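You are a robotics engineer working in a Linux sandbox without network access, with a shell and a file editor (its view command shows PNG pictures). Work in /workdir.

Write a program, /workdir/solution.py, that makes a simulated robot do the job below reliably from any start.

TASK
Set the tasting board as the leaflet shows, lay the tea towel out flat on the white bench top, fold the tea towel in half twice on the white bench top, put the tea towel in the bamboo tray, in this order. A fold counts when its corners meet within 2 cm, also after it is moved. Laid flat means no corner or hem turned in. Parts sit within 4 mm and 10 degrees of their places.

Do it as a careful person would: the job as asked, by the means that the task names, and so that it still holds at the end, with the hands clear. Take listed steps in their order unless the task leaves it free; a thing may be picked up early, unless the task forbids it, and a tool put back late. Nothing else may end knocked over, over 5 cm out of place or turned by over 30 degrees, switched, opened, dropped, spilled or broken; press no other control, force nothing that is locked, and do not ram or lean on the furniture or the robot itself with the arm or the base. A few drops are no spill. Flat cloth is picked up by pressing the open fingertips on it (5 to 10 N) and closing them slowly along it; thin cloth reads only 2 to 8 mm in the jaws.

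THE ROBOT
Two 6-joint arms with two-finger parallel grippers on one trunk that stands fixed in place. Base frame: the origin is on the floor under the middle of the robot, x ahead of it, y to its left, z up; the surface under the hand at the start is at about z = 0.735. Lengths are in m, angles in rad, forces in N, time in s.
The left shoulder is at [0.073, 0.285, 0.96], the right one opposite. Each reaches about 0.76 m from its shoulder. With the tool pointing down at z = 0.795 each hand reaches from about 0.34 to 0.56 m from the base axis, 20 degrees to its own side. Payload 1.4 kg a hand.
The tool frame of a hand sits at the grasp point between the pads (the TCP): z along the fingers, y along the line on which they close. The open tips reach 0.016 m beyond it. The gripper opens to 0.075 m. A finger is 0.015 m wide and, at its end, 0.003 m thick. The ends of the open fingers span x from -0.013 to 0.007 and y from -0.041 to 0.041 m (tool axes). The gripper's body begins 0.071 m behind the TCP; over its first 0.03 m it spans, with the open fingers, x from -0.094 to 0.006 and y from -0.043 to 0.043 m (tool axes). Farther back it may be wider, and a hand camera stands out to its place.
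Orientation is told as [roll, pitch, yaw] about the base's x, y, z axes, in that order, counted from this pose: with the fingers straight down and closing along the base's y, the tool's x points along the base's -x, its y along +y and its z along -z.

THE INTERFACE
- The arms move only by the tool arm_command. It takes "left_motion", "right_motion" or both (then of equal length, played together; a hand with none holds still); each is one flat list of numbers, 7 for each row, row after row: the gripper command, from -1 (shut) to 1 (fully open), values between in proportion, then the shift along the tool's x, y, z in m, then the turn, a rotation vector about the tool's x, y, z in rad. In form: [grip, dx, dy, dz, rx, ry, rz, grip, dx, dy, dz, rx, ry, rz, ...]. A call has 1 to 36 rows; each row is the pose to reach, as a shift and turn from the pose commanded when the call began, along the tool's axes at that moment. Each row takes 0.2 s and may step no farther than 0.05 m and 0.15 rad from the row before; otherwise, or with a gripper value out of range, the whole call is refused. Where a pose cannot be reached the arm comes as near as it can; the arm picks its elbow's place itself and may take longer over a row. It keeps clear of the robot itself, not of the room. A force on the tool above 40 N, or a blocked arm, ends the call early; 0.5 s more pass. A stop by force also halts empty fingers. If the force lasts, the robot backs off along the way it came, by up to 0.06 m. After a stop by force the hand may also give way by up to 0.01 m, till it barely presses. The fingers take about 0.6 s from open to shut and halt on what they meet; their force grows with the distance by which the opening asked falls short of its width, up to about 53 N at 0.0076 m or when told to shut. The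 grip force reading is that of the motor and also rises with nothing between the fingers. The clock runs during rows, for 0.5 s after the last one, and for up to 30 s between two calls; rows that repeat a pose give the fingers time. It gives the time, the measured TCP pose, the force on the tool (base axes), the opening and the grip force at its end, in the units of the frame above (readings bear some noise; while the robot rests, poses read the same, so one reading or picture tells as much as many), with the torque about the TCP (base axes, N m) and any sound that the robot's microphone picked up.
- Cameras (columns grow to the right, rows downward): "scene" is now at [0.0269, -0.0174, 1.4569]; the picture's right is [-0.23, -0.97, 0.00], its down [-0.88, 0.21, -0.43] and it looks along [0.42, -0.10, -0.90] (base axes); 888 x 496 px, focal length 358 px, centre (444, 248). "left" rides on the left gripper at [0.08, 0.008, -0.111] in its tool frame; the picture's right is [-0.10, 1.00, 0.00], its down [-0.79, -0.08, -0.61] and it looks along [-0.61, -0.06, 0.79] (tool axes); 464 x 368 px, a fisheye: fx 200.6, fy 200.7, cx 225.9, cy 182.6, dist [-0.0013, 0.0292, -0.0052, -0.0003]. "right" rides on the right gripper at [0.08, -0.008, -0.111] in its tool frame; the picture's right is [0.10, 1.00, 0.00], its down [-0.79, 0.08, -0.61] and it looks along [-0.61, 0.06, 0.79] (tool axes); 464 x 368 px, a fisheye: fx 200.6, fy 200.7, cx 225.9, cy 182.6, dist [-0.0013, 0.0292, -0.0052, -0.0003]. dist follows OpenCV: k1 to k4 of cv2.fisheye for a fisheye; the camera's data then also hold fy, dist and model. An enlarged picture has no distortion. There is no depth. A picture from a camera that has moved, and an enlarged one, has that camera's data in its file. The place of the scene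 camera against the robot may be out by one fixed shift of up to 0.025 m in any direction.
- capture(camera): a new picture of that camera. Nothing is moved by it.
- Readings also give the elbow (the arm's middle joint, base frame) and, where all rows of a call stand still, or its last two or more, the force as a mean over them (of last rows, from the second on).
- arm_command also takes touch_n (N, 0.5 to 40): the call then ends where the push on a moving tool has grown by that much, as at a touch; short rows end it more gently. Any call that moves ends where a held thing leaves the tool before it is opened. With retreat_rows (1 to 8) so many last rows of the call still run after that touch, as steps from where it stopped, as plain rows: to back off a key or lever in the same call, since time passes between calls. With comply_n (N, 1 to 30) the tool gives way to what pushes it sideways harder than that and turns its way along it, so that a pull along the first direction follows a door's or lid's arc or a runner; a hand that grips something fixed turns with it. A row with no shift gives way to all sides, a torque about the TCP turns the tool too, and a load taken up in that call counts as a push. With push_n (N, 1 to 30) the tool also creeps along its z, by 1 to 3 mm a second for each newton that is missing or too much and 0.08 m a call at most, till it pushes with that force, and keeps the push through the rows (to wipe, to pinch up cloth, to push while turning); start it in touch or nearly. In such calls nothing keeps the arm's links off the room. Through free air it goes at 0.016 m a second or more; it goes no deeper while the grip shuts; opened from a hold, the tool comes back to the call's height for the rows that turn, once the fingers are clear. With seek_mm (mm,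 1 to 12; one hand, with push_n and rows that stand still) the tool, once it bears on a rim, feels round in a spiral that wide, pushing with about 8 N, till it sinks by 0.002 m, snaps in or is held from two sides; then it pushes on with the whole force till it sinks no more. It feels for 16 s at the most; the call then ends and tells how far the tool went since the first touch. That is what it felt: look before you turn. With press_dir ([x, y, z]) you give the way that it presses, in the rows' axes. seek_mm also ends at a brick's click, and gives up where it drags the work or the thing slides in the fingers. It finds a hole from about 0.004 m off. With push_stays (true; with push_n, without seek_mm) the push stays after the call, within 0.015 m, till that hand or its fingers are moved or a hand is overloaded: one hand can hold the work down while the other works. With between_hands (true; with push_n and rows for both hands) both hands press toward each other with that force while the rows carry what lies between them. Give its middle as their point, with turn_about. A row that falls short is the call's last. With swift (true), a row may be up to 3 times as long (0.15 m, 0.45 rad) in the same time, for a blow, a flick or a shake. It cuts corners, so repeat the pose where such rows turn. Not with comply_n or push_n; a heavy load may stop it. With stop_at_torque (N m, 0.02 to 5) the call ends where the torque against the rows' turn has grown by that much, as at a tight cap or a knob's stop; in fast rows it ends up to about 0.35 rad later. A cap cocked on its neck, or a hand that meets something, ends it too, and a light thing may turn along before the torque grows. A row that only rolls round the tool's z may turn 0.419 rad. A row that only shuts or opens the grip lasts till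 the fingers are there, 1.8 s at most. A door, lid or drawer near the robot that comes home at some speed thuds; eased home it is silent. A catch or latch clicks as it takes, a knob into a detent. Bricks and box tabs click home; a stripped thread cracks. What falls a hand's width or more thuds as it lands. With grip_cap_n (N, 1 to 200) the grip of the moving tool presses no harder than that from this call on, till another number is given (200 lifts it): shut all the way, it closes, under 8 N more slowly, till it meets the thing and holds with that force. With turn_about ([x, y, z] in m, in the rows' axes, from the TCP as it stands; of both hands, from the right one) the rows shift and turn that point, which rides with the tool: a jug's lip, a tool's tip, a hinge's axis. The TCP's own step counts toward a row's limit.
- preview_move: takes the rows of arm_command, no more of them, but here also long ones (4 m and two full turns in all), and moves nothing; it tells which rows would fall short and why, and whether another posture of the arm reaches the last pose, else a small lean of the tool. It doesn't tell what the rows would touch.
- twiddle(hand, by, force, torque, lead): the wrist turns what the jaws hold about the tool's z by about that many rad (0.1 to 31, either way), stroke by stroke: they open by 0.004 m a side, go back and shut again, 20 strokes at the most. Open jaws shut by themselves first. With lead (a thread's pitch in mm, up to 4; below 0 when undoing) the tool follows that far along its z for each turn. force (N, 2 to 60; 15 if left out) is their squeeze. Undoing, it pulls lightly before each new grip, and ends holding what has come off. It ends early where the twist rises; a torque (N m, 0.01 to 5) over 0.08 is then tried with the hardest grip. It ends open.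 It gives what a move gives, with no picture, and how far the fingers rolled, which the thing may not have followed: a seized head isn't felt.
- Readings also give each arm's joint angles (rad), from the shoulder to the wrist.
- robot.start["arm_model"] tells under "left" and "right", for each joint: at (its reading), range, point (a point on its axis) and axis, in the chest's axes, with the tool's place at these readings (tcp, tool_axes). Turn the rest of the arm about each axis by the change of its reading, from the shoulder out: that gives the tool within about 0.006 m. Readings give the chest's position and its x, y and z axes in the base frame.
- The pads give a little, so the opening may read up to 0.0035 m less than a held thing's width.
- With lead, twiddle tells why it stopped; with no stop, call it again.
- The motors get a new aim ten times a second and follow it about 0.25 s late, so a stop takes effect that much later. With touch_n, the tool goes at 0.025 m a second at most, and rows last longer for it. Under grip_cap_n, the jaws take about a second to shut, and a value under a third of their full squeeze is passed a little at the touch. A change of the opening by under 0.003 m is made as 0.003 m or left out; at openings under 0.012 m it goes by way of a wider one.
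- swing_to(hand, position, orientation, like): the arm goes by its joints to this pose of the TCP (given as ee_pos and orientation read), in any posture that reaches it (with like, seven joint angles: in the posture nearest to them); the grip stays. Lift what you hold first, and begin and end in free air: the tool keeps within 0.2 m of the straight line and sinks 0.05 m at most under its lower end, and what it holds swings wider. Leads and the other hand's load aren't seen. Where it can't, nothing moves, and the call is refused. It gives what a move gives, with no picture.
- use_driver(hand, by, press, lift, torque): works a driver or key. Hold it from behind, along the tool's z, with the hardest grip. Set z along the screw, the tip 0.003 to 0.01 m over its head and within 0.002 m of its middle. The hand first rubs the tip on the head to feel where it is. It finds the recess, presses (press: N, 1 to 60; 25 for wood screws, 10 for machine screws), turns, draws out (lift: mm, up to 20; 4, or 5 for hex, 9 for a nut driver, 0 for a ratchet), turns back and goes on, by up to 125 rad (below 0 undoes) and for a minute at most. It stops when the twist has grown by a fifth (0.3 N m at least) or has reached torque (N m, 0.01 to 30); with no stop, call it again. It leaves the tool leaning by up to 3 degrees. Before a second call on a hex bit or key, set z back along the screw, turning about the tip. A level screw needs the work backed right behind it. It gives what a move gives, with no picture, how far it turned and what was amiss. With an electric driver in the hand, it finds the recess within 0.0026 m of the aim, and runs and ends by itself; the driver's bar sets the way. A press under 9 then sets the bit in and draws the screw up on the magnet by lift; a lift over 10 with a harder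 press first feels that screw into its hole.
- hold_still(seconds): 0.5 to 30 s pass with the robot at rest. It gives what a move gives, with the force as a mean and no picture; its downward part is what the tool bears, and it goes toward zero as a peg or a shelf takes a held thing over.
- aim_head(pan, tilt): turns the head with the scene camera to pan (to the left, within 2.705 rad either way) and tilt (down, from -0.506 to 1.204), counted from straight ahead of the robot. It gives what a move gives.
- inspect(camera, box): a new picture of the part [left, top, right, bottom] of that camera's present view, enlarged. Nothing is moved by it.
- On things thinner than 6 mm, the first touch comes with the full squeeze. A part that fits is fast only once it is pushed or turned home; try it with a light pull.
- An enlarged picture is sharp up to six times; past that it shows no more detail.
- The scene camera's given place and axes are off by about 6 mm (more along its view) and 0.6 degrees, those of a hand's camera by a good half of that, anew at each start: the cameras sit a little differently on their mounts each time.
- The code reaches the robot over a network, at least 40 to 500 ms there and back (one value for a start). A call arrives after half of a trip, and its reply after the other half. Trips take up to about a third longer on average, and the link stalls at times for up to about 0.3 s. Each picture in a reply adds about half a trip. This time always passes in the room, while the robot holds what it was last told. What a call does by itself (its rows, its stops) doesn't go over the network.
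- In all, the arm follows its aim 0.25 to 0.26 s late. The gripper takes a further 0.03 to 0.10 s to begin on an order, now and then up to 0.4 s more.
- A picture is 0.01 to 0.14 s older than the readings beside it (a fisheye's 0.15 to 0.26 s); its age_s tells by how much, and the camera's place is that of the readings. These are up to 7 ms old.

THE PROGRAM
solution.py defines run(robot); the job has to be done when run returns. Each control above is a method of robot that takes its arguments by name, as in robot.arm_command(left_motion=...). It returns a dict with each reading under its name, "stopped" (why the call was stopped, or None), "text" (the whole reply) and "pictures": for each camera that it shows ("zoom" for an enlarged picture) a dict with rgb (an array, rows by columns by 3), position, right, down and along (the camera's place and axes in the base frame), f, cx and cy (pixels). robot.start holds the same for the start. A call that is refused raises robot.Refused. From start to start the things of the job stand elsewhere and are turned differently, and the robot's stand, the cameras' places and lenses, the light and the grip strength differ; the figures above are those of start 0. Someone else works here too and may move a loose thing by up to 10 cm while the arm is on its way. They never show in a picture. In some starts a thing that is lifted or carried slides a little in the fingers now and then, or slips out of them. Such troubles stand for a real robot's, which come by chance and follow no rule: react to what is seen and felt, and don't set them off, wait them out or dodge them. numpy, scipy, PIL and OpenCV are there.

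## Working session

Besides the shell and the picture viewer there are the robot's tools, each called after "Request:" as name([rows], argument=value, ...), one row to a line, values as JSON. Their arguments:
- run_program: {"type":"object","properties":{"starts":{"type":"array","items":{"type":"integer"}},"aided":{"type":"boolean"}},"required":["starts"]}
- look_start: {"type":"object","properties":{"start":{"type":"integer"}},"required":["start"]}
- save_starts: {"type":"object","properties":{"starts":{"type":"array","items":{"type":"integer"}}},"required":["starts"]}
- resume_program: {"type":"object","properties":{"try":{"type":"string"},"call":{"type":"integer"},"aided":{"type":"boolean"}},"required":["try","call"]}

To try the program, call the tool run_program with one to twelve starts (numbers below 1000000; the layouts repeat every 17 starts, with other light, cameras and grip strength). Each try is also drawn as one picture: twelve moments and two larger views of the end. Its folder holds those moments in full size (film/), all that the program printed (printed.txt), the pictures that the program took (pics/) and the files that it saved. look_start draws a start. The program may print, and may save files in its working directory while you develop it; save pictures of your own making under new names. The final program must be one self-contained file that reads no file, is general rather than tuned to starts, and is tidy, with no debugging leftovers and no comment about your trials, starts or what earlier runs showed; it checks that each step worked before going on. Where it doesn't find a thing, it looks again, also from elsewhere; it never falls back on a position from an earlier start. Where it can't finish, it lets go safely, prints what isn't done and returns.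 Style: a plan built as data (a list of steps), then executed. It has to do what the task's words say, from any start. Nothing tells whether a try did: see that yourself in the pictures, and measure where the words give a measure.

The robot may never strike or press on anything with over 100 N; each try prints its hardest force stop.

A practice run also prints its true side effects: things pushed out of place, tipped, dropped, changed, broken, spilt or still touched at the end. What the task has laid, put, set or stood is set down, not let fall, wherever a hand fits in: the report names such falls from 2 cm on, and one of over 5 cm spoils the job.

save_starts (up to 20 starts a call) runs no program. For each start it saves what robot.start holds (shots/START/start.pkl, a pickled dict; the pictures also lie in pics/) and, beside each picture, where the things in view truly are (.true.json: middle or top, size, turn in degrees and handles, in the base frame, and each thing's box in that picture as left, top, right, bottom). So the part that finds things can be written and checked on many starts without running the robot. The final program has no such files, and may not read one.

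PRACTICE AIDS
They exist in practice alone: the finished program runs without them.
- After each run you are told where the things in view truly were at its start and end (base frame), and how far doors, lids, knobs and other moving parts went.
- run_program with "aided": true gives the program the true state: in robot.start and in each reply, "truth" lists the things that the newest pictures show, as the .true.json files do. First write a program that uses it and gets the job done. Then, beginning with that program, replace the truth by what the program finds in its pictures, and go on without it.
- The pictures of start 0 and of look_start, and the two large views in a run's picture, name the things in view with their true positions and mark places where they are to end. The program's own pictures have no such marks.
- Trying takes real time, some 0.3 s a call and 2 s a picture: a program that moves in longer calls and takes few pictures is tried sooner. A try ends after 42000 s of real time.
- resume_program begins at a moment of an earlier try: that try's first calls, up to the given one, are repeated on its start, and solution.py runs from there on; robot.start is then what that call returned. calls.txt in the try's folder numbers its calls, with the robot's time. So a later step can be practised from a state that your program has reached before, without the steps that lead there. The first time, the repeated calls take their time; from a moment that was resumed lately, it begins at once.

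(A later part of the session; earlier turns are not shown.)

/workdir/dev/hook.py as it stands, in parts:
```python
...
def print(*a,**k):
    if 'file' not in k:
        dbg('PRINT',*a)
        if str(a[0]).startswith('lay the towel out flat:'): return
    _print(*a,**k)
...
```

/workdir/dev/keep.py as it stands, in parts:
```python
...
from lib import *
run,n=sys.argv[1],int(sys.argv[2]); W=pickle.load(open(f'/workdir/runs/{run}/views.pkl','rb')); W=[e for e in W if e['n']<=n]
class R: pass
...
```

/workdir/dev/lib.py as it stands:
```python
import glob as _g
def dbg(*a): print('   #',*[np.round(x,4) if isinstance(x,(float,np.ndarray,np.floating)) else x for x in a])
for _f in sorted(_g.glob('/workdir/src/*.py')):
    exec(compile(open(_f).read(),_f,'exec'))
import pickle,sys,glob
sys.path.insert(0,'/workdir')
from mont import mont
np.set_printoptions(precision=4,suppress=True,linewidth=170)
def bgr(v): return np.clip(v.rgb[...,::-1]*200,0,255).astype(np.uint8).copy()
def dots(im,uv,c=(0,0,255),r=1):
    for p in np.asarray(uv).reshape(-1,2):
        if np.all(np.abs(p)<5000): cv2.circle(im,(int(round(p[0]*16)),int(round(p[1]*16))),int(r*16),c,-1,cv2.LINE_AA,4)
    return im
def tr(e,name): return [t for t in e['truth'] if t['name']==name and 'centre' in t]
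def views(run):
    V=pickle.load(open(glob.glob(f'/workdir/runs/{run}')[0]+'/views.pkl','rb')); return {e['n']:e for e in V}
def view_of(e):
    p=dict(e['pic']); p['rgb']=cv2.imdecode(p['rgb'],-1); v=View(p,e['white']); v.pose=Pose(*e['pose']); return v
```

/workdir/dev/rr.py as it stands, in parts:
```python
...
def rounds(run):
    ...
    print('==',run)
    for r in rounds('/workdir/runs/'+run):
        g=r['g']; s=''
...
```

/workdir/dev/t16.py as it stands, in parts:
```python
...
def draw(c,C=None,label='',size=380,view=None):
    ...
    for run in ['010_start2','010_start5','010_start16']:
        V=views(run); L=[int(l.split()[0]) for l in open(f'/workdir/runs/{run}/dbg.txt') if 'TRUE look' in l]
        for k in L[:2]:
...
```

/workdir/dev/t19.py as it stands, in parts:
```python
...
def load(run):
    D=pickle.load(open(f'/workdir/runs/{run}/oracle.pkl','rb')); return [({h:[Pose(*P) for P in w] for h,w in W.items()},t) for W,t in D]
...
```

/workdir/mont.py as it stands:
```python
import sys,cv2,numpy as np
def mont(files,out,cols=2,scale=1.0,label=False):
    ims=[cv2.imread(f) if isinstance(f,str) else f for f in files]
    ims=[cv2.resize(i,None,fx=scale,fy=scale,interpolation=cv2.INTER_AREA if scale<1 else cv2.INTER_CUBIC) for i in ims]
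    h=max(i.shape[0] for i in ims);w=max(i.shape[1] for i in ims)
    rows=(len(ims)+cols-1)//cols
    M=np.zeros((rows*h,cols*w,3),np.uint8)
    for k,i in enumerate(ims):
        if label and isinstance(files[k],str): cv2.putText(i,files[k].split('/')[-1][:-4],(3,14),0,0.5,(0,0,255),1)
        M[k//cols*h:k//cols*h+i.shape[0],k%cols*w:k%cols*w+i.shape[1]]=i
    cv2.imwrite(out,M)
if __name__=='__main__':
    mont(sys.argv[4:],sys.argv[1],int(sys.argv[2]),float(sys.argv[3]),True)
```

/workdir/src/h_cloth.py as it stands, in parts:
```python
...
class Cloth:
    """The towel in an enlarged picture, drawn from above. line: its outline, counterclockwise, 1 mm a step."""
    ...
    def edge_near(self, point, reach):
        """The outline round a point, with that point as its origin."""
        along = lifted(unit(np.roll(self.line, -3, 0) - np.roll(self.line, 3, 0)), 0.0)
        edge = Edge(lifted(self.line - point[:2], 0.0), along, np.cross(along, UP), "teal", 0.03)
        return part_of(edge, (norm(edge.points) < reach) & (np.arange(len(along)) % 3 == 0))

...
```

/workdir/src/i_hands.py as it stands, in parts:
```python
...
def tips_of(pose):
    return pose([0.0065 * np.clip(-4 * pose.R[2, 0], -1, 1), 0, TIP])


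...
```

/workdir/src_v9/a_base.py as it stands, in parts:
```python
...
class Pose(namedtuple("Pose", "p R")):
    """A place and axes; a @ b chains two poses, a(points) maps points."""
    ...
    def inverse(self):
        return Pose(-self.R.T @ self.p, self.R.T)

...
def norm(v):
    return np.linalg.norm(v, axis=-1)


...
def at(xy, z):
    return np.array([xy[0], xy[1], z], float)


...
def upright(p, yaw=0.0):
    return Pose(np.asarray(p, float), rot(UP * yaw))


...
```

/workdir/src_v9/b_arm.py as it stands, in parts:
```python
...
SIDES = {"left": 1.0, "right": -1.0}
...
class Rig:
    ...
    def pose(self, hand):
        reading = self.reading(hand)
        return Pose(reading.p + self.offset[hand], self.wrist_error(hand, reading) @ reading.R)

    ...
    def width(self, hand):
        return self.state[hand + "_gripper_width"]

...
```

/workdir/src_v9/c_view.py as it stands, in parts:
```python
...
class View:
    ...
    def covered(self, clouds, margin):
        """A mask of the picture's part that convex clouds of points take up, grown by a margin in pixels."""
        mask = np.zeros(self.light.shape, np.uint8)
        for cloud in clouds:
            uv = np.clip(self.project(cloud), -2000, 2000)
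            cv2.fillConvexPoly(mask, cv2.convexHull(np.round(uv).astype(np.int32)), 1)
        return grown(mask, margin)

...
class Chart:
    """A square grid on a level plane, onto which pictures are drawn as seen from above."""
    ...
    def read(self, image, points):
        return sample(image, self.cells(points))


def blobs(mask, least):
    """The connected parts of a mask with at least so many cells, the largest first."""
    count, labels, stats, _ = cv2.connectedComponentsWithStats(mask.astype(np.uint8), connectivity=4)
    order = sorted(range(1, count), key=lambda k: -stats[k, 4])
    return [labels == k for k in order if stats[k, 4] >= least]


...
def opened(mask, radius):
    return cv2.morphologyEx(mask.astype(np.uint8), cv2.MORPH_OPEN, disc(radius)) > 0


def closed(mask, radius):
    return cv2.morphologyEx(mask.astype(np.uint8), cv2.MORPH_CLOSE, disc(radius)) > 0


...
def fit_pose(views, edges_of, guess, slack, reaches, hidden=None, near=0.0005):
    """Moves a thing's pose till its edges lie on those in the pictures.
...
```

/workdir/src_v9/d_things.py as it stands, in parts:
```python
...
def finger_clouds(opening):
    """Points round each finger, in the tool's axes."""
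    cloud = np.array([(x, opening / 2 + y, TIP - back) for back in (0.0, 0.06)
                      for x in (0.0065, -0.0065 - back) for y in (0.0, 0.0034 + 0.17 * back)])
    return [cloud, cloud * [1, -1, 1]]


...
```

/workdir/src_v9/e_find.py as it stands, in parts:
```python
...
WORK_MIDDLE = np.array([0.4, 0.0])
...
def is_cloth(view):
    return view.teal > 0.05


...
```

```bash
cd /workdir/dev; python3 rr.py ../runs/037_start* 2>&1 | cut -c1-150 | tail -n +80 | awk '{ $1=""; print }' | head -190
```

```text
 ../runs/037_start207
 lay_ 0.35->0.5 l:c1@ 47 ln0.3 r:c2@ 30 ln0.8 adj w 8.1 3.5 ap 225
 lay_ 0.5->0.45 l:c0@ 38 ln0.0 r:c2@ 17 ln0.0 dia w 3.8 3.2 ap 281
 lay_ 0.45->0.46 l:c1@ 24 ln0.6 r:c2@ 14 ln0.0 adj w 3.2 8.1 ap 196 the left hand's way is out of
 lay_ 0.46->0.44 l:c1@ 21 ln0.7 r:c2@ 19 ln0.5 adj w 3.5 3.8 ap 185
 lay_ 0.44->0.45 l:c0@ 21 ln0.0 r:c2@ 23 ln0.5 dia w 2.6 3.2 ap 291
 lay_ 0.45->0.47 l:c0@ 22 ln0.0 r:c3@ 15 ln0.7 adj w 2.6 3.5 ap 200
 lay_ 0.47->0.47 l:c0@ 23 ln0.4 r:c3@ 26 ln0.6 adj w 2.9 3.8 ap 230
 lay_ 0.47->0.47 l:c0@ 25 ln0.2 r:c1@ 10 ln0.8 adj w 3.2 3.8 ap 166
 lay_ 0.47->0.31 l:c0@ 28 ln0.8 r:c1@ 14 ln0.7 adj w 3.8 3.8 ap 175 the right hand's way is out of
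 lay_ 0.31->0.33 l:c0@ 60 ln0.0 r:c2@ 18 ln0.5 dia w 6.7 0.0 the fingers don't hold the tow
 lay_ 0.33->0.34 l:c0@ 71 ln0.7 r:c2@ 14 ln0.0 dia w 2.0 0.0 the fingers don't hold the tow
 lay_ 0.34->0.33 l:c0@ 98 ln0.8 r:c2@ 16 ln0.0 dia w 2.3 0.0 the fingers don't hold the tow
 lay_ 0.33->0.36 l:c0@ 33 ln0.1 r:c2@ 14 ln0.0 dia w 2.0 0.0 the fingers don't hold the tow
 lay_ 0.36->0.55 l:c0@ 47 ln0.0 r:c3@ 27 ln0.0 adj w 4.1 4.3 ap 189
 lay_ 0.55->0.54 l:c1@ 16 ln0.8 r:c2@ 15 ln0.0 adj w 2.6 0.6 the fingers don't hold the tow
 lay_ 0.54->None l:c1@ 17 ln0.6 r:c2@ 16 ln0.2 adj w 3.2 0.0 the fingers don't hold the tow
 ../runs/037_start208
 lay_ 0.31->0.53 l:c0@ 32 ln0.7 r:c2@ 6 ln0.1 dia w 3.1 2.0 ap 268
 lay_ 0.53->0.98 l:c1@ 11 ln0.1 r:c2@ 16 ln0.1 adj w 2.6 1.9 ap 232
 ../runs/037_start210
 lay_H 0.31->0.32 l:c0@710 ln0.0 r:c1@ 34 ln0.0 adj
 lay_H 0.32->0.32 l:c3@544 ln0.0 r:c1@ 48 ln0.0 dia
 lay_ 0.32->0.36 l:c3@ 19 ln0.0 r:c0@ 14 ln0.8 adj w 9.0 4.2 ap 214
 lay_ 0.36->0.41 l:c2@ 16 ln0.5 r:c0@ 37 ln0.0 dia w 2.1 6.1 ap 235
 lay_ 0.41->0.38 l:c3@ 15 ln0.8 r:c0@ 54 ln0.4 adj w 2.3 3.2 ap 171 the left hand's way is out of
 lay_ 0.38->0.43 l:c2@ 48 ln0.1 r:c0@ 29 ln0.0 dia w 2.1 2.7 ap 279
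 lay_ 0.43->0.44 l:c3@ 76 ln0.4 r:c0@ 30 ln0.5 adj w 2.1 4.8 ap 229
 lay_ 0.44->0.55 l:c2@ 30 ln0.1 r:c1@ 16 ln0.0 adj w 2.9 2.3 ap 176
 lay_ 0.55->0.52 l:c3@ 77 ln0.0 r:c1@ 15 ln0.0 dia w 4.2 2.3 ap 207
 lay_ 0.52->0.52 l:c3@ 73 ln0.0 r:c1@ 13 ln0.0 dia w 0.0 2.3 the fingers don't hold the tow
 lay_ 0.52->0.52 l:c3@ 63 ln0.4 r:c0@ 37 ln0.2 adj w 4.0 2.1 ap 208
 lay_ 0.52->0.45 l:c3@ 94 ln0.4 r:c0@ 60 ln0.5 adj w 1.9 4.2 ap 178
 lay_ 0.45->0.37 l:c3@ 36 ln0.6 r:c0@ 55 ln0.5 adj w 3.4 3.4 ap 211
 lay_ 0.37->0.21 l:c3@ 42 ln0.7 r:c0@ 75 ln0.7 adj w 8.6 4.2 ap 159 the right hand's way is out of
 lay_ 0.21->0.23 l:c2@ 28 ln0.1 r:c1@ 38 ln0.8 adj w 3.2 8.8 ap 168
 lay_ 0.23->0.31 l:c0@ 78 ln0.0 r:c1@ 49 ln0.7 adj w 2.3 8.4 ap 175
 lay_H 0.31->0.29 l:c2@614 ln0.0 r:c0@ 20 ln0.5 dia
 lay_ 0.29->0.38 l:c3@ 36 ln0.6 r:c1@ 21 ln0.1 dia w 4.0 3.4 ap 169
 lay_ 0.38->0.42 l:c2@ 18 ln0.0 r:c1@ 21 ln0.4 adj w 2.1 3.2 ap 200
 lay_ 0.42->0.93 l:c2@ 14 ln0.0 r:c1@ 14 ln0.0 adj w 2.1 2.1 ap 216
 turnH 0.93->0.8 l:c2@ 30 ln0.1 r:c1@ 23 ln0.2 adj w 2.1 2.1 ap 268
 lay_H 0.8->0.95 l:c3@ 19 ln0.2 r:c0@ 29 ln0.3 adj w 2.9 2.1 ap 262
 turnH 0.95->0.8 l:c3@ 26 ln0.1 r:c0@ 30 ln0.3 adj w 2.3 2.1 ap 273
 lay_H 0.8->0.95 l:c2@ 22 ln0.1 r:c1@ 28 ln0.1 adj w 2.1 1.7 ap 281
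 lay_ 0.95->0.69 l:c2@ 66 ln0.0 r:c1@ 71 ln0.0 adj w 2.3 2.1 ap 244
 lay_ 0.69->0.85 l:c3@ 32 ln0.6 r:c0@ 34 ln0.3 adj w 2.1 2.1 ap 202
 lay_ 0.85->0.65 l:c3@ 19 ln0.2 r:c0@ 33 ln0.6 adj w 2.9 2.1 ap 217
 lay_ 0.65->0.66 l:c3@ 89 ln0.1 r:c1@ 13 ln0.0 dia w 2.1 1.9 ap 213
 lay_ 0.66->0.67 l:c2@ 13 ln0.4 r:c0@ 19 ln0.0 dia w 2.7 1.9 ap 238
 lay_ 0.67->0.66 l:c3@ 59 ln0.5 r:c0@ 24 ln0.1 adj w 2.1 2.1 ap 245
 lay_ 0.66->0.67 l:c1@ 46 ln0.1 r:c0@ 14 ln0.0 adj w 2.7 2.1 ap 243
 lay_ 0.67->0.76 l:c3@ 55 ln0.6 r:c0@ 15 ln0.0 adj w 2.3 2.3 ap 222
 ../runs/037_start211
 lay_ 0.33->0.55 l:c0@ 31 ln0.0 r:c2@ 12 ln0.8 dia w 4.6 2.2 ap 246
 lay_ 0.55->0.63 l:c0@ 24 ln0.4 r:c1@ 13 ln0.8 adj w 5.4 2.6 ap 156 stopped in row 4 (left hand): the right hand's way is out of
 lay_ 0.63->0.9 l:c3@ 20 ln0.4 r:c2@ 15 ln0.6 adj w 2.5 1.9 ap 228
 turnH 0.9->0.85 l:c0@ 23 ln0.2 r:c1@ 16 ln0.4 adj w 2.3 2.8 ap 242
 lay_H 0.85->0.98 l:c3@ 25 ln0.1 r:c2@ 20 ln0.1 adj w 2.3 2.2 ap 284
 turnH 0.98->0.82 l:c3@ 12 ln0.0 r:c2@ 21 ln0.1 adj w 2.4 2.3 ap 287
 lay_H 0.82->0.84 l:c0@ 25 ln0.2 r:c1@ 10 ln0.3 adj w 2.3 0.0 the fingers don't hold the tow
 lay_ 0.84->0.82 l:c3@ 20 ln0.5 r:c2@ 32 ln0.2 adj w 2.3 3.6 ap 242
 lay_ 0.82->0.95 l:c0@ 16 ln0.0 r:c1@ 33 ln0.0 adj w 1.9 2.5 ap 240
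 turnH 0.95->0.74 l:c0@ 41 ln0.0 r:c1@ 33 ln0.0 adj w 2.2 2.4 ap 278
 lay_H 0.74->0.92 l:c3@ 27 ln0.0 r:c2@ 19 ln0.0 adj w 2.4 2.2 ap 287
 turnH 0.92->0.73 l:c3@ 22 ln0.0 r:c2@ 37 ln0.1 adj w 2.3 2.0 ap 288
 lay_H 0.73->0.97 l:c0@ 23 ln0.0 r:c1@ 14 ln0.1 adj w 2.3 2.0 ap 253
 turnH 0.97->0.84 l:c0@ 26 ln0.2 r:c1@ 7 ln0.2 adj w 2.2 1.9 ap 254
 lay_H 0.84->0.94 l:c3@ 25 ln0.0 r:c2@ 20 ln0.3 adj w 2.5 2.3 ap 284
 turnH 0.94->0.73 l:c3@ 15 ln0.0 r:c2@ 39 ln0.1 adj w 2.5 2.2 ap 287
 lay_H 0.73->0.77 l:c0@ 21 ln0.3 r:c1@ 14 ln0.3 adj w 2.2 2.4 ap 250
 lay_ 0.77->0.94 l:c3@ 12 ln0.4 r:c2@ 16 ln0.5 adj w 2.6 2.2 ap 221
 turnH 0.94->0.84 l:c0@ 38 ln0.1 r:c1@ 17 ln0.5 adj w 2.2 2.2 ap 229
 lay_H 0.84->0.78 l:c3@ 29 ln0.5 r:c2@ 22 ln0.0 adj w 2.4 2.6 ap 280
 lay_ 0.78->0.62 l:c3@ 18 ln0.0 r:c2@ 9 ln0.0 adj w 2.3 4.1 ap 272
 lay_ 0.62->0.62 l:c0@ 21 ln0.0 r:c1@ 15 ln0.7 adj w 0.0 3.2 the fingers don't hold the tow
 lay_ 0.62->0.64 l:c3@ 63 ln0.0 r:c2@ 9 ln0.0 adj w 3.5 3.4 ap 224
 lay_ 0.64->0.83 l:c0@ 21 ln0.2 r:c1@ 17 ln0.7 adj w 2.3 2.2 ap 217
 lay_ 0.83->0.95 l:c3@ 15 ln0.0 r:c2@ 8 ln0.0 adj w 2.4 2.3 ap 229
 turnH 0.95->0.83 l:c3@ 25 ln0.2 r:c2@ 12 ln0.0 adj w 2.3 2.4 ap 277
 lay_H 0.83->0.91 l:c0@ 31 ln0.1 r:c1@ 17 ln0.4 adj w 2.6 2.2 ap 250
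 turnH 0.91->0.73 l:c0@ 41 ln0.1 r:c1@ 21 ln0.1 adj w 2.2 2.3 ap 276
 lay_H 0.73->0.92 l:c3@ 38 ln0.1 r:c2@ 16 ln0.3 adj w 2.0 2.3 ap 266
 turnH 0.92->0.73 l:c3@ 20 ln0.1 r:c2@ 10 ln0.0 adj w 2.2 2.3 ap 287
 lay_H 0.73->0.88 l:c0@ 25 ln0.0 r:c1@ 13 ln0.0 adj w 2.3 2.3 ap 270
 turnH 0.88->0.66 l:c0@ 25 ln0.1 r:c1@ 43 ln0.1 adj w 3.2 2.3 ap 283
 lay_ 0.66->0.95 l:c3@ 16 ln0.0 r:c2@ 10 ln0.0 adj w 2.5 2.0 ap 245
 turnH 0.95->0.8 l:c3@ 37 ln0.3 r:c2@ 28 ln0.2 adj w 2.0 2.2 ap 260
 lay_H 0.8->0.96 l:c0@ 26 ln0.0 r:c1@ 13 ln0.5 adj w 2.2 2.2 ap 270
 turnH 0.96->0.78 l:c0@ 33 ln0.1 r:c1@ 21 ln0.2 adj w 1.8 2.2 ap 267
 lay_H 0.78->0.92 l:c3@ 26 ln0.0 r:c2@ 18 ln0.0 adj w 2.4 2.4 ap 290
 turnH 0.92->0.68 l:c3@ 22 ln0.0 r:c2@ 18 ln0.1 adj w 2.3 4.8 ap 288
 lay_H 0.68->0.96 l:c0@ 29 ln0.1 r:c1@ 19 ln0.1 adj w 2.3 2.4 ap 278
 ../runs/037_start213
 lay_ 0.31->0.47 l:c0@ 25 ln0.0 r:c2@ 5 ln0.4 dia w 3.2 2.2 ap 273
 lay_ 0.47->0.47 l:c1@ 16 ln0.3 r:c2@ 14 ln0.0 adj w 2.4 0.0 the fingers don't hold the tow
 lay_ 0.47->0.63 l:c0@ 24 ln0.4 r:c2@ 15 ln0.2 dia w 3.2 2.2 ap 326
 lay_ 0.63->0.61 l:c1@ 34 ln0.5 r:c2@ 13 ln0.1 adj w 2.4 0.0 the fingers don't hold the tow
 lay_ 0.61->0.96 l:c1@ 32 ln0.5 r:c2@ 18 ln0.4 adj w 2.2 2.2 ap 194
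 turnH 0.96->0.84 l:c1@ 10 ln0.0 r:c2@ 31 ln0.0 adj w 2.6 2.2 ap 283
 lay_H 0.84->0.82 l:c0@ 36 ln0.1 r:c3@ 29 ln0.1 adj w 0.0 1.9 the fingers don't hold the tow
 turnH 0.82->0.82 l:c0@ 36 ln0.0 r:c3@ 28 ln0.4 adj w 0.0 2.2 the fingers don't hold the tow
 turnH 0.82->0.81 l:c0@ 36 ln0.2 r:c3@ 23 ln0.0 adj w 2.1 3.0 ap 284
 lay_H 0.81->0.98 l:c1@ 3 ln0.0 r:c2@ 25 ln0.4 adj w 2.4 2.1 ap 275
 turnH 0.98->0.84 l:c1@ 2 ln0.0 r:c2@ 30 ln0.2 adj w 2.4 2.2 ap 279
 lay_H 0.84->0.84 l:c0@ 35 ln0.4 r:c3@ 31 ln0.6 adj w 0.0 2.4 the fingers don't hold the tow
 turnH 0.84->0.84 l:c0@ 36 ln0.6 r:c3@ 24 ln0.0 adj w 2.1 2.2 ap 287
 lay_H 0.84->0.98 l:c1@ 31 ln0.6 r:c2@ 29 ln0.0 adj w 2.1 2.2 ap 290
 turnH 0.98->0.84 l:c1@ 18 ln0.0 r:c2@ 30 ln0.1 adj w 2.6 2.4 ap 287
 lay_H 0.84->0.99 l:c0@ 29 ln0.6 r:c3@ 31 ln0.0 adj w 2.1 2.2 ap 292
 turnH 0.99->0.86 l:c0@ 34 ln0.0 r:c3@ 33 ln0.1 adj w 2.2 2.2 ap 287
 lay_H 0.86->0.95 l:c1@ 36 ln0.0 r:c2@ 37 ln0.4 adj w 2.2 2.1 ap 268
 turnH 0.95->0.74 l:c1@ 17 ln0.2 r:c2@ 56 ln0.3 adj w 2.6 2.1 ap 256
 lay_H 0.74->0.75 l:c0@ 32 ln0.0 r:c3@ 32 ln0.1 adj w 0.0 2.2 the fingers don't hold the tow
 lay_ 0.75->0.74 l:c0@ 22 ln0.0 r:c3@ 27 ln0.0 adj w 0.0 2.4 the fingers don't hold the tow
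 lay_ 0.74->0.73 l:c1@ 34 ln0.4 r:c2@ 50 ln0.4 adj w 4.0 2.6 ap 240
 lay_ 0.73->None l:c0@ 23 ln0.0 r:c3@ 19 ln0.0 adj w 0.0 2.4 the fingers don't hold the tow
 ../runs/037_start214
 lay_ 0.3->0.3 l:c0@ 28 ln0.8 r:c2@ 20 ln0.2 dia w 3.6 3.2 ap 237
 lay_ 0.3->0.31 l:c1@ 20 ln0.0 r:c2@ 24 ln0.4 adj w 0.0 5.5 the fingers don't hold the tow
 lay_ 0.31->0.32 l:c1@ 23 ln0.2 r:c2@ 17 ln0.5 adj w 0.0 4.6 the fingers don't hold the tow
 lay_ 0.32->0.32 l:c1@ 23 ln0.0 r:c2@ 37 ln0.4 adj w 0.0 7.8 the fingers don't hold the tow
 lay_ 0.32->0.8 l:c1@ 25 ln0.1 r:c2@ 7 ln0.4 adj w 2.5 3.0 ap 202 the left hand's way is out of
 lay_ 0.8->0.6 l:c0@ 22 ln0.6 r:c3@ 12 ln0.5 adj w 2.5 3.0 ap 191
 lay_ 0.6->0.87 l:c0@ 29 ln0.0 r:c1@ 30 ln0.5 adj w 2.9 2.5 ap 187
 turnH 0.87->0.79 l:c0@ 7 ln0.2 r:c1@ 33 ln0.4 adj w 2.7 2.5 ap 238
 lay_H 0.79->0.98 l:c3@ 35 ln0.1 r:c2@ 38 ln0.2 adj w 2.5 2.5 ap 273
 lay_ 0.35->0.34 l:c3@ 71 ln0.0 r:c1@ 17 ln0.6 dia w 2.7 6.5 ap 266
 lay_ 0.34->0.53 l:c0@ 8 ln0.5 r:c1@ 66 ln0.5 adj w 2.3 2.9 ap 299
 lay_ 0.53->0.92 l:c3@ 28 ln0.0 r:c2@ 10 ln0.0 adj w 2.3 2.9 ap 226
 turnH 0.92->0.78 l:c3@ 52 ln0.0 r:c2@ 21 ln0.0 adj w 4.9 1.7 ap 276
 lay_H 0.78->0.92 l:c0@ 37 ln0.1 r:c1@ 41 ln0.1 adj w 2.3 1.9 ap 286
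 turnH 0.92->0.77 l:c0@ 66 ln0.0 r:c1@ 38 ln0.0 adj w 2.3 3.6 ap 279
 lay_H 0.77->0.94 l:c3@ 37 ln0.0 r:c2@ 37 ln0.1 adj w 2.3 2.3 ap 285
 turnH 0.94->0.76 l:c3@ 28 ln0.4 r:c2@ 56 ln0.0 adj w 2.1 6.5 ap 281
 lay_H 0.76->0.72 l:c0@ 28 ln0.1 r:c1@ 41 ln0.0 adj w 2.5 0.0 the fingers don't hold the tow
 lay_ 0.72->0.76 l:c3@ 51 ln0.4 r:c2@ 49 ln0.4 adj w 2.7 3.4 ap 244
 lay_ 0.76->0.75 l:c0@ 27 ln0.0 r:c1@ 32 ln0.0 adj w 0.0 2.3 the fingers don't hold the tow
 lay_ 0.75->0.64 l:c3@ 53 ln0.5 r:c2@ 58 ln0.5 adj w 3.2 2.9 ap 217
 lay_ 0.64->0.83 l:c0@ 20 ln0.0 r:c1@ 12 ln0.1 adj w 3.2 2.5 ap 247
 turnH 0.83->0.67 l:c0@ 5 ln0.6 r:c1@ 24 ln0.2 adj w 2.9 2.5 ap 281
 lay_H 0.67->0.97 l:c3@ 33 ln0.1 r:c2@ 42 ln0.1 adj w 2.1 2.5 ap 284
 turnH 0.97->0.83 l:c3@ 14 ln0.6 r:c2@ 42 ln0.0 adj w 2.1 2.5 ap 295
 lay_H 0.83->0.87 l:c0@ 37 ln0.0 r:c1@ 19 ln0.2 adj w 2.5 2.3 ap 282
 turnH 0.87->0.59 l:c0@ 44 ln0.0 r:c1@ 43 ln0.0 adj w 2.1 3.0 ap 286
 lay_ 0.59->0.69 l:c0@ 55 ln0.0 r:c1@ 39 ln0.6 adj w 2.7 2.9 ap 232
 lay_ 0.69->0.99 l:c3@ 23 ln0.0 r:c2@ 33 ln0.0 adj w 2.5 2.1 ap 247
 turnH 0.99->0.82 l:c3@ 30 ln0.6 r:c2@ 38 ln0.2 adj w 1.9 2.3 ap 273
 lay_H 0.82->0.93 l:c0@ 34 ln0.0 r:c1@ 18 ln0.2 adj w 2.3 2.3 ap 282
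 turnH 0.93->0.74 l:c0@ 35 ln0.0 r:c1@ 33 ln0.0 adj w 1.5 2.3 ap 285
 lay_H 0.74->0.94 l:c3@ 31 ln0.6 r:c2@ 38 ln0.2 adj w 1.7 2.1 ap 290
 lay_ 0.94->0.97 l:c0@ 15 ln0.5 r:c1@ 10 ln0.5 adj w 2.1 2.3 ap 236
 turnH 0.97->0.84 l:c3@ 26 ln0.1 r:c2@ 38 ln0.1 adj w 4.9 2.5 ap 282
 ../runs/037_start216
 lay_ 0.28->0.42 l:c0@ 18 ln0.7 r:c2@ 33 ln0.0 dia w 4.3 3.4 ap 220
 lay_ 0.42->0.5 l:c0@ 20 ln0.2 r:c1@ 21 ln0.8 adj w 3.8 2.2 ap 143 the left hand's way is out of
 lay_ 0.5->0.97 l:c3@ 24 ln0.4 r:c2@ 9 ln0.8 adj w 2.4 2.0 ap 234
 turnH 0.97->0.84 l:c0@ 30 ln0.0 r:c1@ 22 ln0.0 adj w 2.2 2.7 ap 270
 lay_H 0.84->0.94 l:c3@ 29 ln0.1 r:c2@ 20 ln0.1 adj w 2.2 2.0 ap 281
 turnH 0.94->0.73 l:c3@ 46 ln0.1 r:c2@ 14 ln0.1 adj w 2.2 2.2 ap 284
 lay_H 0.73->0.93 l:c0@ 34 ln0.0 r:c1@ 18 ln0.5 adj w 2.2 2.2 ap 274
 lay_ 0.93->0.98 l:c3@ 24 ln0.5 r:c2@ 4 ln0.4 adj w 2.4 2.2 ap 229
 turnH 0.98->0.85 l:c0@ 29 ln0.0 r:c1@ 6 ln0.3 adj w 2.2 4.3 ap 271
 lay_H 0.85->0.94 l:c3@ 30 ln0.0 r:c2@ 21 ln0.0 adj w 2.2 2.2 ap 288
 turnH 0.94->0.9 l:c3@ 22 ln0.6 r:c2@ 20 ln0.0 adj w 0.0 2.2 the fingers don't hold the tow
 turnH 0.9->0.86 l:c3@ 32 ln0.0 r:c2@ 11 ln0.3 adj w 0.0 2.4 the fingers don't hold the tow
 turnH 0.86->0.84 l:c3@ 36 ln0.4 r:c2@ 2 ln0.0 adj w 0.0 4.1 the fingers don't hold the tow
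 lay_ 0.84->0.95 l:c0@ 20 ln0.4 r:c1@ 4 ln0.5 adj w 2.2 2.7 ap 227
 turnH 0.95->0.77 l:c3@ 29 ln0.0 r:c2@ 32 ln0.0 adj w 2.8 2.2 ap 278
 lay_ 0.77->0.74 l:c0@ 21 ln0.0 r:c1@ 14 ln0.0 adj w 0.0 2.9 the fingers don't hold the tow
 lay_ 0.74->0.78 l:c3@ 17 ln0.4 r:c2@ 31 ln0.5 adj w 9.2 2.9 ap 228
 lay_ 0.78->0.76 l:c0@ 24 ln0.0 r:c1@ 12 ln0.0 adj w 0.0 2.8 the fingers don't hold the tow
 lay_ 0.76->0.71 l:c3@ 57 ln0.5 r:c2@ 28 ln0.5 adj w 3.2 3.2 ap 209
 lay_ 0.71->0.83 l:c0@ 24 ln0.0 r:c1@ 11 ln0.0 adj w 2.2 2.9 ap 202
 lay_ 0.83->0.96 l:c3@ 27 ln0.5 r:c2@ 12 ln0.4 adj w 2.1 2.0 ap 230
 turnH 0.96->0.85 l:c0@ 33 ln0.0 r:c1@ 9 ln0.0 adj w 3.5 8.7 ap 282
 lay_H 0.85->0.85 l:c3@ 33 ln0.1 r:c2@ 18 ln0.1 adj w 0.0 2.2 the fingers don't hold the tow
 turnH 0.85->None l:c3@ 30 ln0.4 r:c2@ 20 ln0.4 adj w 0.0 2.4 the fingers don't hold the tow
 ../runs/037_start217
 lay_ 0.32->0.44 l:c0@ 19 ln0.0 r:c2@ 23 ln0.1 dia w 3.6 2.5 ap 273
 lay_ 0.44->0.82 l:c1@ 13 ln0.0 r:c2@ 17 ln0.3 adj w 2.5 2.5 ap 198
 lay_ 0.82->0.97 l:c0@ 10 ln0.5 r:c1@ 7 ln0.6 adj w 2.0 2.3 ap 240
 turnH 0.97->0.8 l:c0@ 25 ln0.1 r:c1@ 28 ln0.1 adj w 2.3 2.2 ap 295
 lay_H 0.8->0.98 l:c3@ 17 ln0.1 r:c2@ 27 ln0.1 adj w 2.1 2.3 ap 288
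 turnH 0.98->0.85 l:c3@ 8 ln0.0 r:c2@ 27 ln0.1 adj w 2.5 4.8 ap 291
 lay_H 0.85->0.95 l:c0@ 19 ln0.0 r:c1@ 27 ln0.0 adj w 2.3 2.3 ap 295
 ../runs/037_start220
 lay_ 0.34->0.56 l:c0@ 24 ln0.0 r:c2@ 14 ln0.2 dia w 6.6 2.0 ap 276
 lay_ 0.56->0.88 l:c1@ 47 ln0.0 r:c2@ 26 ln0.0 adj w 2.3 1.7 ap 221
 turnH 0.88->0.84 l:c1@ 5 ln0.1 r:c2@ 29 ln0.0 adj w 2.0 2.3 ap 259
```

```bash
cd /workdir/runs; cat 059*/dbg.txt | grep -E "cloth seen|tip seen|pressed (left|right)|TRUE shut|STEP|LAY|MEND|slab" | cut -c1-200 | head -120
```

```text
   2  769.3 STEP lay the towel out flat
   7  769.3 MEND 14 0.023
  11  783.5 cloth seen left [ 0.188 -3.819 -5.54 ] [-2.381 -0.206  0.164] 0.9119
  13  785.0 cloth seen right [-3.042  8.113 -0.955] [ 0.286 -0.935  1.147] 0.8253
  15  786.6 tip seen left [ 0.5 -1.   0. ] 0.5566
  17  788.0 cloth seen left [-1.058  0.343 -0.235] [-0.187  0.059 -0.159] 0.7311
  20  791.5 tip seen right [-5.5  5.5  0. ] 0.9236
  28  807.4 MEND 2 0.0156
  32  818.1 cloth seen left [ -4.778 -12.166  -5.715] [ 0.718 -0.648  0.085] 0.875
  35  821.6 tip seen left [-4. -5.  0.] 0.9678
  37  823.7 tip seen left [-2. -1.  0.] 0.9645
  39  826.1 tip seen left [6.5 0.  0. ] 0.9656
  39  826.1 pressed left -4.2722 [ 6.841 -2.453  0.   ] [1.5, -1.1, 9.9]
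  51  862.6 MEND 0 0.0129
  55  874.5 cloth seen left [ 5.776  4.528 -0.841] [0.292 0.043 0.169] 0.7701
  58  877.9 tip seen left [-3.  -1.5  0. ] 0.8508
  60  879.9 tip seen left [ 3.  -1.5  0. ] 0.8951
  60  879.9 pressed left -6.2375 [1.916 0.881 0.   ] [2.7, -2.9, 10.8]
  72  917.7 STEP fold the towel in half
  79  932.1 cloth seen right [ 0.063  1.996 -3.629] [1.626 1.858 0.804] 0.6471
  81  933.5 cloth seen left [-9.464 -6.955 -3.154] [ 1.446 -0.58   0.738] 0.5607
  84  936.9 tip seen right [-0.5  1.5  0. ] 0.9509
  86  939.0 tip seen right [0. 0. 0.] 0.956
  88  941.1 tip seen right [ 0.5 -1.5  0. ] 0.9521
  90  943.3 tip seen right [-0.5  0.5  0. ] 0.9511
  92  945.2 tip seen right [ 3.  -1.5  0. ] 0.9487
  92  945.2 pressed right -4.02 [ 1.752 -0.332  0.   ] [0.4, -0.2, 10.1]
  94  947.3 tip seen left [-6. -2.  0.] 0.9608
  96  949.5 tip seen left [-1.  -1.5  0. ] 0.9682
  98  951.6 tip seen left [0.5 0.5 0. ] 0.963
 100  953.6 tip seen left [2.  0.5 0. ] 0.967
 100  953.6 pressed left -2.4093 [ 2.407 -0.031  0.   ] [3.0, -3.2, 9.9]
 103  964.4 TRUE shut 0.88 0.756 [[320, 148, 742], [571, 121, 756], [554, -164, 736], [300, -143, 749]] ('l', [457, 136, 736], 1.7) ('r', [438, -149, 738], 2.6)
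 116  984.0 STEP press the crease flat
 124 1001.0 cloth seen left [-0.176 -0.691 -3.862] [-1.568  1.276 -0.684] 0.9147
 127 1004.3 tip seen left [ 2.  -0.5  0. ] 0.9036
 129 1006.3 tip seen left [ 0.  -1.5  0. ] 0.9139
 129 1006.3 pressed left -3.9485 [ 5.037 -0.362  0.   ] [-2.1, 0.0, 13.1]
 136 1024.1 cloth seen right [-4.878  0.728 -0.183] [-0.043 -0.277  0.325] 0.8874
 139 1027.5 tip seen right [2.5 5.  0. ] 0.7939
 141 1029.4 tip seen right [-3.5 -0.5  0. ] 0.8529
 141 1029.4 pressed right 0.7807 [-0.106  4.532  0.   ] [-1.8, -1.8, 11.1]
 143 1033.2 STEP turn the towel lengthwise
 151 1051.1 cloth seen right [ 3.769  0.838 -0.252] [ 0.866 -0.118  0.27 ] 0.9154
 154 1054.5 tip seen right [-0.5  0.   0. ] 0.9398
 156 1056.5 tip seen right [3.5 0.  0. ] 0.9312
 156 1056.5 pressed right -0.6462 [4.27  1.479 0.   ] [-2.1, -0.8, 11.1]
 158 1064.1 STEP fold the towel in half again
 167 1084.2 cloth seen right [ 0.032  3.215 -1.619] [-1.732  0.962 -2.605] 0.6942
 169 1085.6 cloth seen left [ 3.849 -4.283 -9.711] [-0.297  1.155 -1.006] 0.7045
 172 1089.4 tip seen right [-3.5  1.   0. ] 0.9507
 174 1091.6 tip seen right [ 0.5 -0.5  0. ] 0.957
 176 1093.6 tip seen right [0.5 1.5 0. ] 0.95
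 176 1093.6 pressed right 2.1316 [-1.702 -0.618  0.   ] [1.5, -1.2, 12.3]
 178 1095.7 tip seen left [2. 3. 0.] 0.9598
 180 1097.8 tip seen left [0.  0.5 0. ] 0.9587
 182 1100.0 tip seen left [-0.5 -0.5  0. ] 0.9555
 184 1102.1 tip seen left [ 1.5 -1.5  0. ] 0.9505
 184 1102.1 pressed left 0.4906 [ 2.046 -0.339  0.   ] [-4.9, 2.4, 13.3]
 187 1113.0 TRUE shut 0.42 0.767 [[302, 42, 739], [313, 38, 759], [526, 76, 738], [526, 76, 736]] ('l', [428, 35, 739], 3.6) ('r', [444, -76, 739], 4.3)
 200 1132.8 STEP turn the towel to the tray
 208 1151.3 cloth seen right [-3.306 -4.259  9.143] [-2.671  0.216  2.463] 0.8036
 211 1154.5 tip seen right [-3. -1.  0.] 0.9762
 213 1156.6 tip seen right [-0.5  0.   0. ] 0.9268
 213 1156.6 pressed right 4.0609 [-2.262  0.624  0.   ] [3.3, 3.0, 7.0]
 215 1164.0 STEP put the towel in the tray
 223 1179.3 cloth seen left [  7.31  -11.863  -3.133] [ 0.692 -0.126  0.676] 0.5928
 226 1182.6 cloth seen left [ 0.498  0.1   -0.045] [ 0.088 -0.428 -0.03 ] 0.5749
 235 1194.5 TRUE shut 0.26 0.766 [[537, -53, 736], [484, -10, 736], [539, -52, 738], [533, -60, 737]] ('l', [437, 75, 753], 1.7)
 240 1208.0 STEP check the towel in the tray
```

```bash
cd /workdir/dev; cat t16.py | head -30; cat > t61.py <<'E'
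import sys; exec(open('lib.py').read())
from rr import rounds
def cloth_from(e):
    v=view_of(e); ch=Chart(WORK_MIDDLE,0.75,0.004); m=ch.draw(v,is_cloth(v))>0.5
    pts=ch.points[blobs(closed(opened(m,1),3),100)[0]]; return Cloth(v,pts)
out=[]
for run in sys.argv[1:]:
    W=pickle.load(open(f'/workdir/runs/{run}/views.pkl','rb')); L=open(f'/workdir/runs/{run}/dbg.txt').read().splitlines()
    byn={e['n']:e for e in W}
    for r in rounds('/workdir/runs/'+run):
        g=r['g']
        if 'shut' not in g or r['before']['open']<0.72: continue
        cl=cloth_from(byn[r['before']['n']])
        for h in SIDES:
            ns=[(int(l.split()[0]),l.split()[2]) for l in L if (f' pressed {h} ' in l or f' hover {h} ' in l) and r['n']<int(l.split()[0])<=g['pressed']['n']][-2:]
            if len(ns)<2 or any(n not in byn for n,_ in ns): continue
            t0=Pose(*g['pressed']['tools'][h]); t1=Pose(*g['shut']['tools'][h]); sg=-np.sign((t1.p-t0.p)@t0.R[:,1]); res=[]
            for n,tag in ns:
                e=byn[n]; v=view_of(e); tool=Pose(*e['tools'][h]); spot=tips_of(tool)[:2]; w=e['state'][h+'_gripper_width']
                edge=cl.edge_near(spot,0.32); known=upright(at(spot,cl.chart.z))
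                hid=v.covered([tool(c) for c in finger_clouds(w)],2).astype(np.float32)+opened((v.light<0.3)&~is_cloth(v),2)
                f=fit_pose([v],lambda eye,_:[edge],known,[0.007,0.007,0.003,0.03,0.03,0.02],[0.02,0.014,0.009,0.005,0.003],[hid],near=0.002)
                T=known@f.pose.inverse()@tool; res+=[-sg*T.R[2,1],-sg*tool.R[2,1],f.share]
            k=np.argmin(norm(g['pressed']['C'][:,:2]-t0.p[:2])); mv=(g['shut']['C'][k]-g['pressed']['C'][k])@(-sg*t0.R[:,1])
            out.append((run[-3:],h[0],r['n'],r['ins'],r['before']['open'],*res,g['shut']['w'][h]*1e3,mv*1e3,np.arccos(-t0.R[2,2])))
pickle.dump(out,open('roll.pkl','wb'))
E
time python3 t61.py 037_start204 037_start205 037_start206 037_start210 037_start211 037_start213 037_start214 037_start216 037_start217 037_start220 2>&1 | tail -3
python3 - <<'E'
import pickle,numpy as np
O=pickle.load(open('/workdir/dev/roll.pkl','rb')); print(len(O))
G=[o for o in O if o[10]>0.6 and o[3]!='0.011']
r=np.array([o[8] for o in G]); w=np.array([o[11] for o in G]); mv=np.array([o[12] for o in G]); hv=np.array([o[5] for o in G])
print('load change',np.percentile(r-hv,[5,25,50,75,95]).round(3))
for a,b in zip([-1,-.06,-.04,-.02,0,.02,.04,.06,.08],[-.06,-.04,-.02,0,.02,.04,.06,.08,1]):
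    m=(r>=a)&(r<b); print(a,b,m.sum(),'miss',(w[m]<0.7).sum(),'mv',np.round(np.percentile(mv[m],[10,50,90])) if m.any() else '')
for o in O:
    if o[11]<0.7: print(o[:5],np.round(o[5:],3))
E
```

```text
from lib import *
def cloth_of(v):
    px=np.argwhere(blobs(opened(is_cloth(v),2),100)[0])[::20,::-1]
    return Cloth(v,v.on_level(px,BENCH_Z))
def draw(c,C=None,label='',size=380,view=None):
    im=np.clip(c.chart.draw(view,view.rgb)[...,::-1]*250,0,255).astype(np.uint8); n=im.shape[0]; k=size/n
    im=np.ascontiguousarray(cv2.resize(im,(size,size),interpolation=cv2.INTER_AREA if k<1 else cv2.INTER_LINEAR).transpose(1,0,2)[::-1,::-1])
    px=lambda p:(size-1-c.chart.cells(p)*k)[...,::-1]
    for q in c.corners():
        u=px(q.point).astype(int); col=(0,0,255) if q.trust>0.4 else (255,0,0)
        cv2.circle(im,tuple(u.tolist()),2,col,-1)
        if q.trust>0.08: cv2.putText(im,f'{q.trust*100:.0f}',(int(u[0])+4,int(u[1])-4),0,.45,col,1)
    if C is not None:
        for i,u in enumerate(px(np.array(C)).astype(int)): cv2.putText(im,'abcd'[i],(int(u[0])-4,int(u[1])+4),0,.5,(0,200,255),2)
    cv2.putText(im,label,(3,14),0,.45,(0,0,0),1); return im,px
def towel_truth(e):
    t=[x for x in e['truth'] or [] if x['name']=='tea towel' and 'own_corners' in x]; return t[0] if t else None
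if __name__=='__main__':
    ims=[]
    for run in ['010_start2','010_start5','010_start16']:
        V=views(run); L=[int(l.split()[0]) for l in open(f'/workdir/runs/{run}/dbg.txt') if 'TRUE look' in l]
        for k in L[:2]:
            v=view_of(V[k]); ims.append(draw(cloth_of(v),towel_truth(V[k])['own_corners'],f'{run} {k}',310,v)[0])
    for d in sorted(glob.glob('/workdir/runs/008_*')):
        L=pickle.load(open(d+'/log.pkl','rb')); w=L and View(L[0]['pic']).white
        for e in L[1:]:
            if e['cam']!='scene' and 'zoom' not in e['cam']: continue
            v=View(e['pic'],w)
            if is_cloth(v).mean()>0.15 and not is_cloth(v)[:,0].any():
                ims.append(draw(cloth_of(v),towel_truth(e)['own_corners'],d[-7:],310,v)[0]); break
336
load change [-0.032 -0.011 -0.002  0.005  0.023]
-1 -0.06 1 miss 0 mv [25. 25. 25.]
-0.06 -0.04 10 miss 4 mv [-6. 22. 30.]
-0.04 -0.02 33 miss 5 mv [-7. 22. 29.]
-0.02 0 61 miss 0 mv [17. 25. 30.]
0 0.02 56 miss 1 mv [20. 25. 29.]
0.02 0.04 17 miss 0 mv [17. 23. 33.]
0.04 0.06 1 miss 0 mv [28. 28. 28.]
0.06 0.08 5 miss 0 mv [16. 19. 29.]
0.08 1 0 miss 0 mv 
('204', 'r', 1005, '0.011', 0.94) [-6.000e-03 -6.000e-03  6.880e-01 -1.000e-03 -6.000e-03  6.340e-01
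  0.000e+00  3.719e+01  4.940e-01]
('204', 'r', 1089, '0.024', 0.95) [-7.4000e-02 -4.0000e-03  6.2100e-01 -7.7000e-02 -3.0000e-03  5.8000e-01
  0.0000e+00 -1.0828e+01  2.4800e-01]
('204', 'r', 1124, '0.024', 0.95) [-4.700e-02 -9.000e-03  5.350e-01 -3.800e-02 -1.300e-02  4.710e-01
  0.000e+00 -9.783e+00  1.300e-02]
('204', 'r', 1159, '0.024', 0.93) [-7.7000e-02 -5.0000e-03  5.1200e-01 -7.4000e-02 -1.0000e-03  4.7600e-01
  0.0000e+00 -1.1736e+01  2.4800e-01]
('204', 'r', 1194, '0.024', 0.93) [-2.000e-02 -0.000e+00  6.040e-01 -2.400e-02 -6.000e-03  5.610e-01
  0.000e+00 -8.978e+00  6.000e-03]
('204', 'r', 1229, '0.024', 0.92) [-9.6000e-02 -3.0000e-03  5.5500e-01 -8.5000e-02 -1.0000e-03  5.0200e-01
  0.0000e+00 -1.3096e+01  2.5000e-01]
('206', 'l', 799, '0.024', 0.76) [-2.900e-02  1.000e-03  6.150e-01 -2.200e-02  4.000e-03  6.180e-01
  0.000e+00 -9.007e+00  3.800e-01]
('206', 'l', 1026, '0.024', 0.96) [-6.3000e-02 -5.0000e-03  5.6000e-01 -7.1000e-02 -5.0000e-03  5.8400e-01
  0.0000e+00 -1.1652e+01  2.4700e-01]
('206', 'l', 1061, '0.024', 0.95) [-3.200e-02  5.000e-03  5.530e-01 -3.600e-02  6.000e-03  5.150e-01
  0.000e+00 -8.994e+00  4.980e-01]
('206', 'l', 1096, '0.024', 0.95) [-4.900e-02 -3.000e-03  9.400e-01 -4.100e-02  2.000e-03  9.390e-01
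  0.000e+00 -5.986e+00  6.000e-03]
('206', 'l', 1131, '0.024', 0.93) [-2.2000e-02  2.0000e-03  5.0200e-01 -1.4000e-02  1.0000e-03  5.0400e-01
  0.0000e+00 -1.1039e+01  7.0000e-03]
('206', 'l', 1166, '0.024', 0.94) [-5.8000e-02 -2.0000e-03  5.4800e-01 -5.1000e-02 -1.0000e-03  4.9800e-01
  0.0000e+00 -1.2205e+01  6.1300e-01]
('206', 'l', 1210, '0.024', 0.94) [-2.600e-02 -2.000e-03  4.710e-01 -1.300e-02 -1.000e-03  4.790e-01
  0.000e+00 -8.221e+00  1.220e-01]
('211', 'r', 567, '0.024', 0.82) [ 2.7000e-02 -2.0000e-03  6.9800e-01  1.3000e-02 -2.0000e-03  6.8100e-01
  0.0000e+00  2.2084e+01  2.5200e-01]
('213', 'l', 539, '0.024', 0.84) [-2.000e-02  1.000e-03  6.560e-01  3.000e-03  1.000e-03  5.840e-01
  0.000e+00 -2.428e+00  1.180e-01]
('213', 'l', 574, '0.024', 0.82) [-3.9000e-02  3.0000e-03  7.5800e-01 -4.5000e-02  1.0000e-03  8.4800e-01
  0.0000e+00  1.8936e+01  5.0000e-03]
('213', 'l', 718, '0.024', 0.84) [-3.200e-02  1.000e-03  6.860e-01 -4.900e-02 -1.000e-02  7.440e-01
  0.000e+00 -6.021e+00  3.690e-01]
('213', 'l', 1010, '0.024', 0.74) [-5.700e-02 -4.000e-03  6.270e-01 -3.300e-02 -5.000e-03  6.170e-01
  0.000e+00 -5.776e+00  5.000e-03]
('213', 'l', 1045, '0.011', 0.75) [-4.3000e-02 -5.0000e-03  8.1400e-01 -3.6000e-02 -0.0000e+00  8.3300e-01
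  0.0000e+00  2.8992e+01  2.0000e-03]
('213', 'l', 1119, '0.011', 0.73) [-4.6000e-02 -8.0000e-03  9.8000e-01 -4.2000e-02 -8.0000e-03  9.9300e-01
  0.0000e+00  3.1212e+01  1.1000e-02]
('214', 'r', 1103, '0.024', 0.76) [ 3.3000e-02  4.0000e-03  5.3800e-01  4.0000e-03 -6.0000e-03  5.7100e-01
  0.0000e+00  3.3399e+01  1.2000e-02]
('214', 'l', 1177, '0.011', 0.76) [1.7000e-02 1.0000e-03 9.0800e-01 2.0000e-02 1.0000e-03 8.8700e-01
 0.0000e+00 3.3098e+01 6.0000e-03]
('216', 'l', 753, '0.024', 0.94) [-1.100e-02 -1.000e-03  4.960e-01 -4.000e-03  4.000e-03  5.450e-01
  0.000e+00 -5.066e+00  6.270e-01]
('216', 'l', 809, '0.024', 0.9) [-3.600e-02  1.000e-03  6.470e-01 -3.100e-02  2.000e-03  6.650e-01
  0.000e+00 -9.881e+00  6.000e-03]
('216', 'l', 850, '0.024', 0.86) [-3.4000e-02 -5.0000e-03  6.9300e-01 -3.4000e-02 -1.1000e-02  6.8400e-01
  0.0000e+00 -1.0219e+01  3.7200e-01]
('216', 'l', 968, '0.011', 0.77) [-7.000e-03 -3.000e-03  7.300e-01 -2.000e-03  0.000e+00  7.270e-01
  0.000e+00  3.308e+01  2.000e-03]
('216', 'l', 1042, '0.011', 0.78) [-4.0000e-02 -5.0000e-03  8.9100e-01 -2.7000e-02 -3.0000e-03  8.8300e-01
  0.0000e+00  3.0435e+01  4.0000e-03]
('216', 'l', 1230, '0.024', 0.85) [-1.900e-02  2.000e-03  4.940e-01 -2.700e-02  3.000e-03  4.530e-01
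  0.000e+00 -8.895e+00  1.210e-01]
('216', 'l', 1265, '0.024', 0.85) [-2.6000e-02 -4.0000e-03  5.0200e-01 -4.8000e-02 -1.1000e-02  4.8400e-01
  0.0000e+00 -1.2966e+01  3.6900e-01]
('220', 'r', 1324, '0.024', 0.93) [ -0.042  -0.      0.954  -0.041  -0.013   0.965   0.    -10.504   0.015]
('220', 'r', 1655, '0.024', 0.93) [-1.400e-02  1.000e-03  8.300e-01 -2.200e-02 -6.000e-03  8.000e-01
  0.000e+00 -7.652e+00  1.100e-02]
real	0m30.877s
user	0m29.430s
sys	0m1.591s
```

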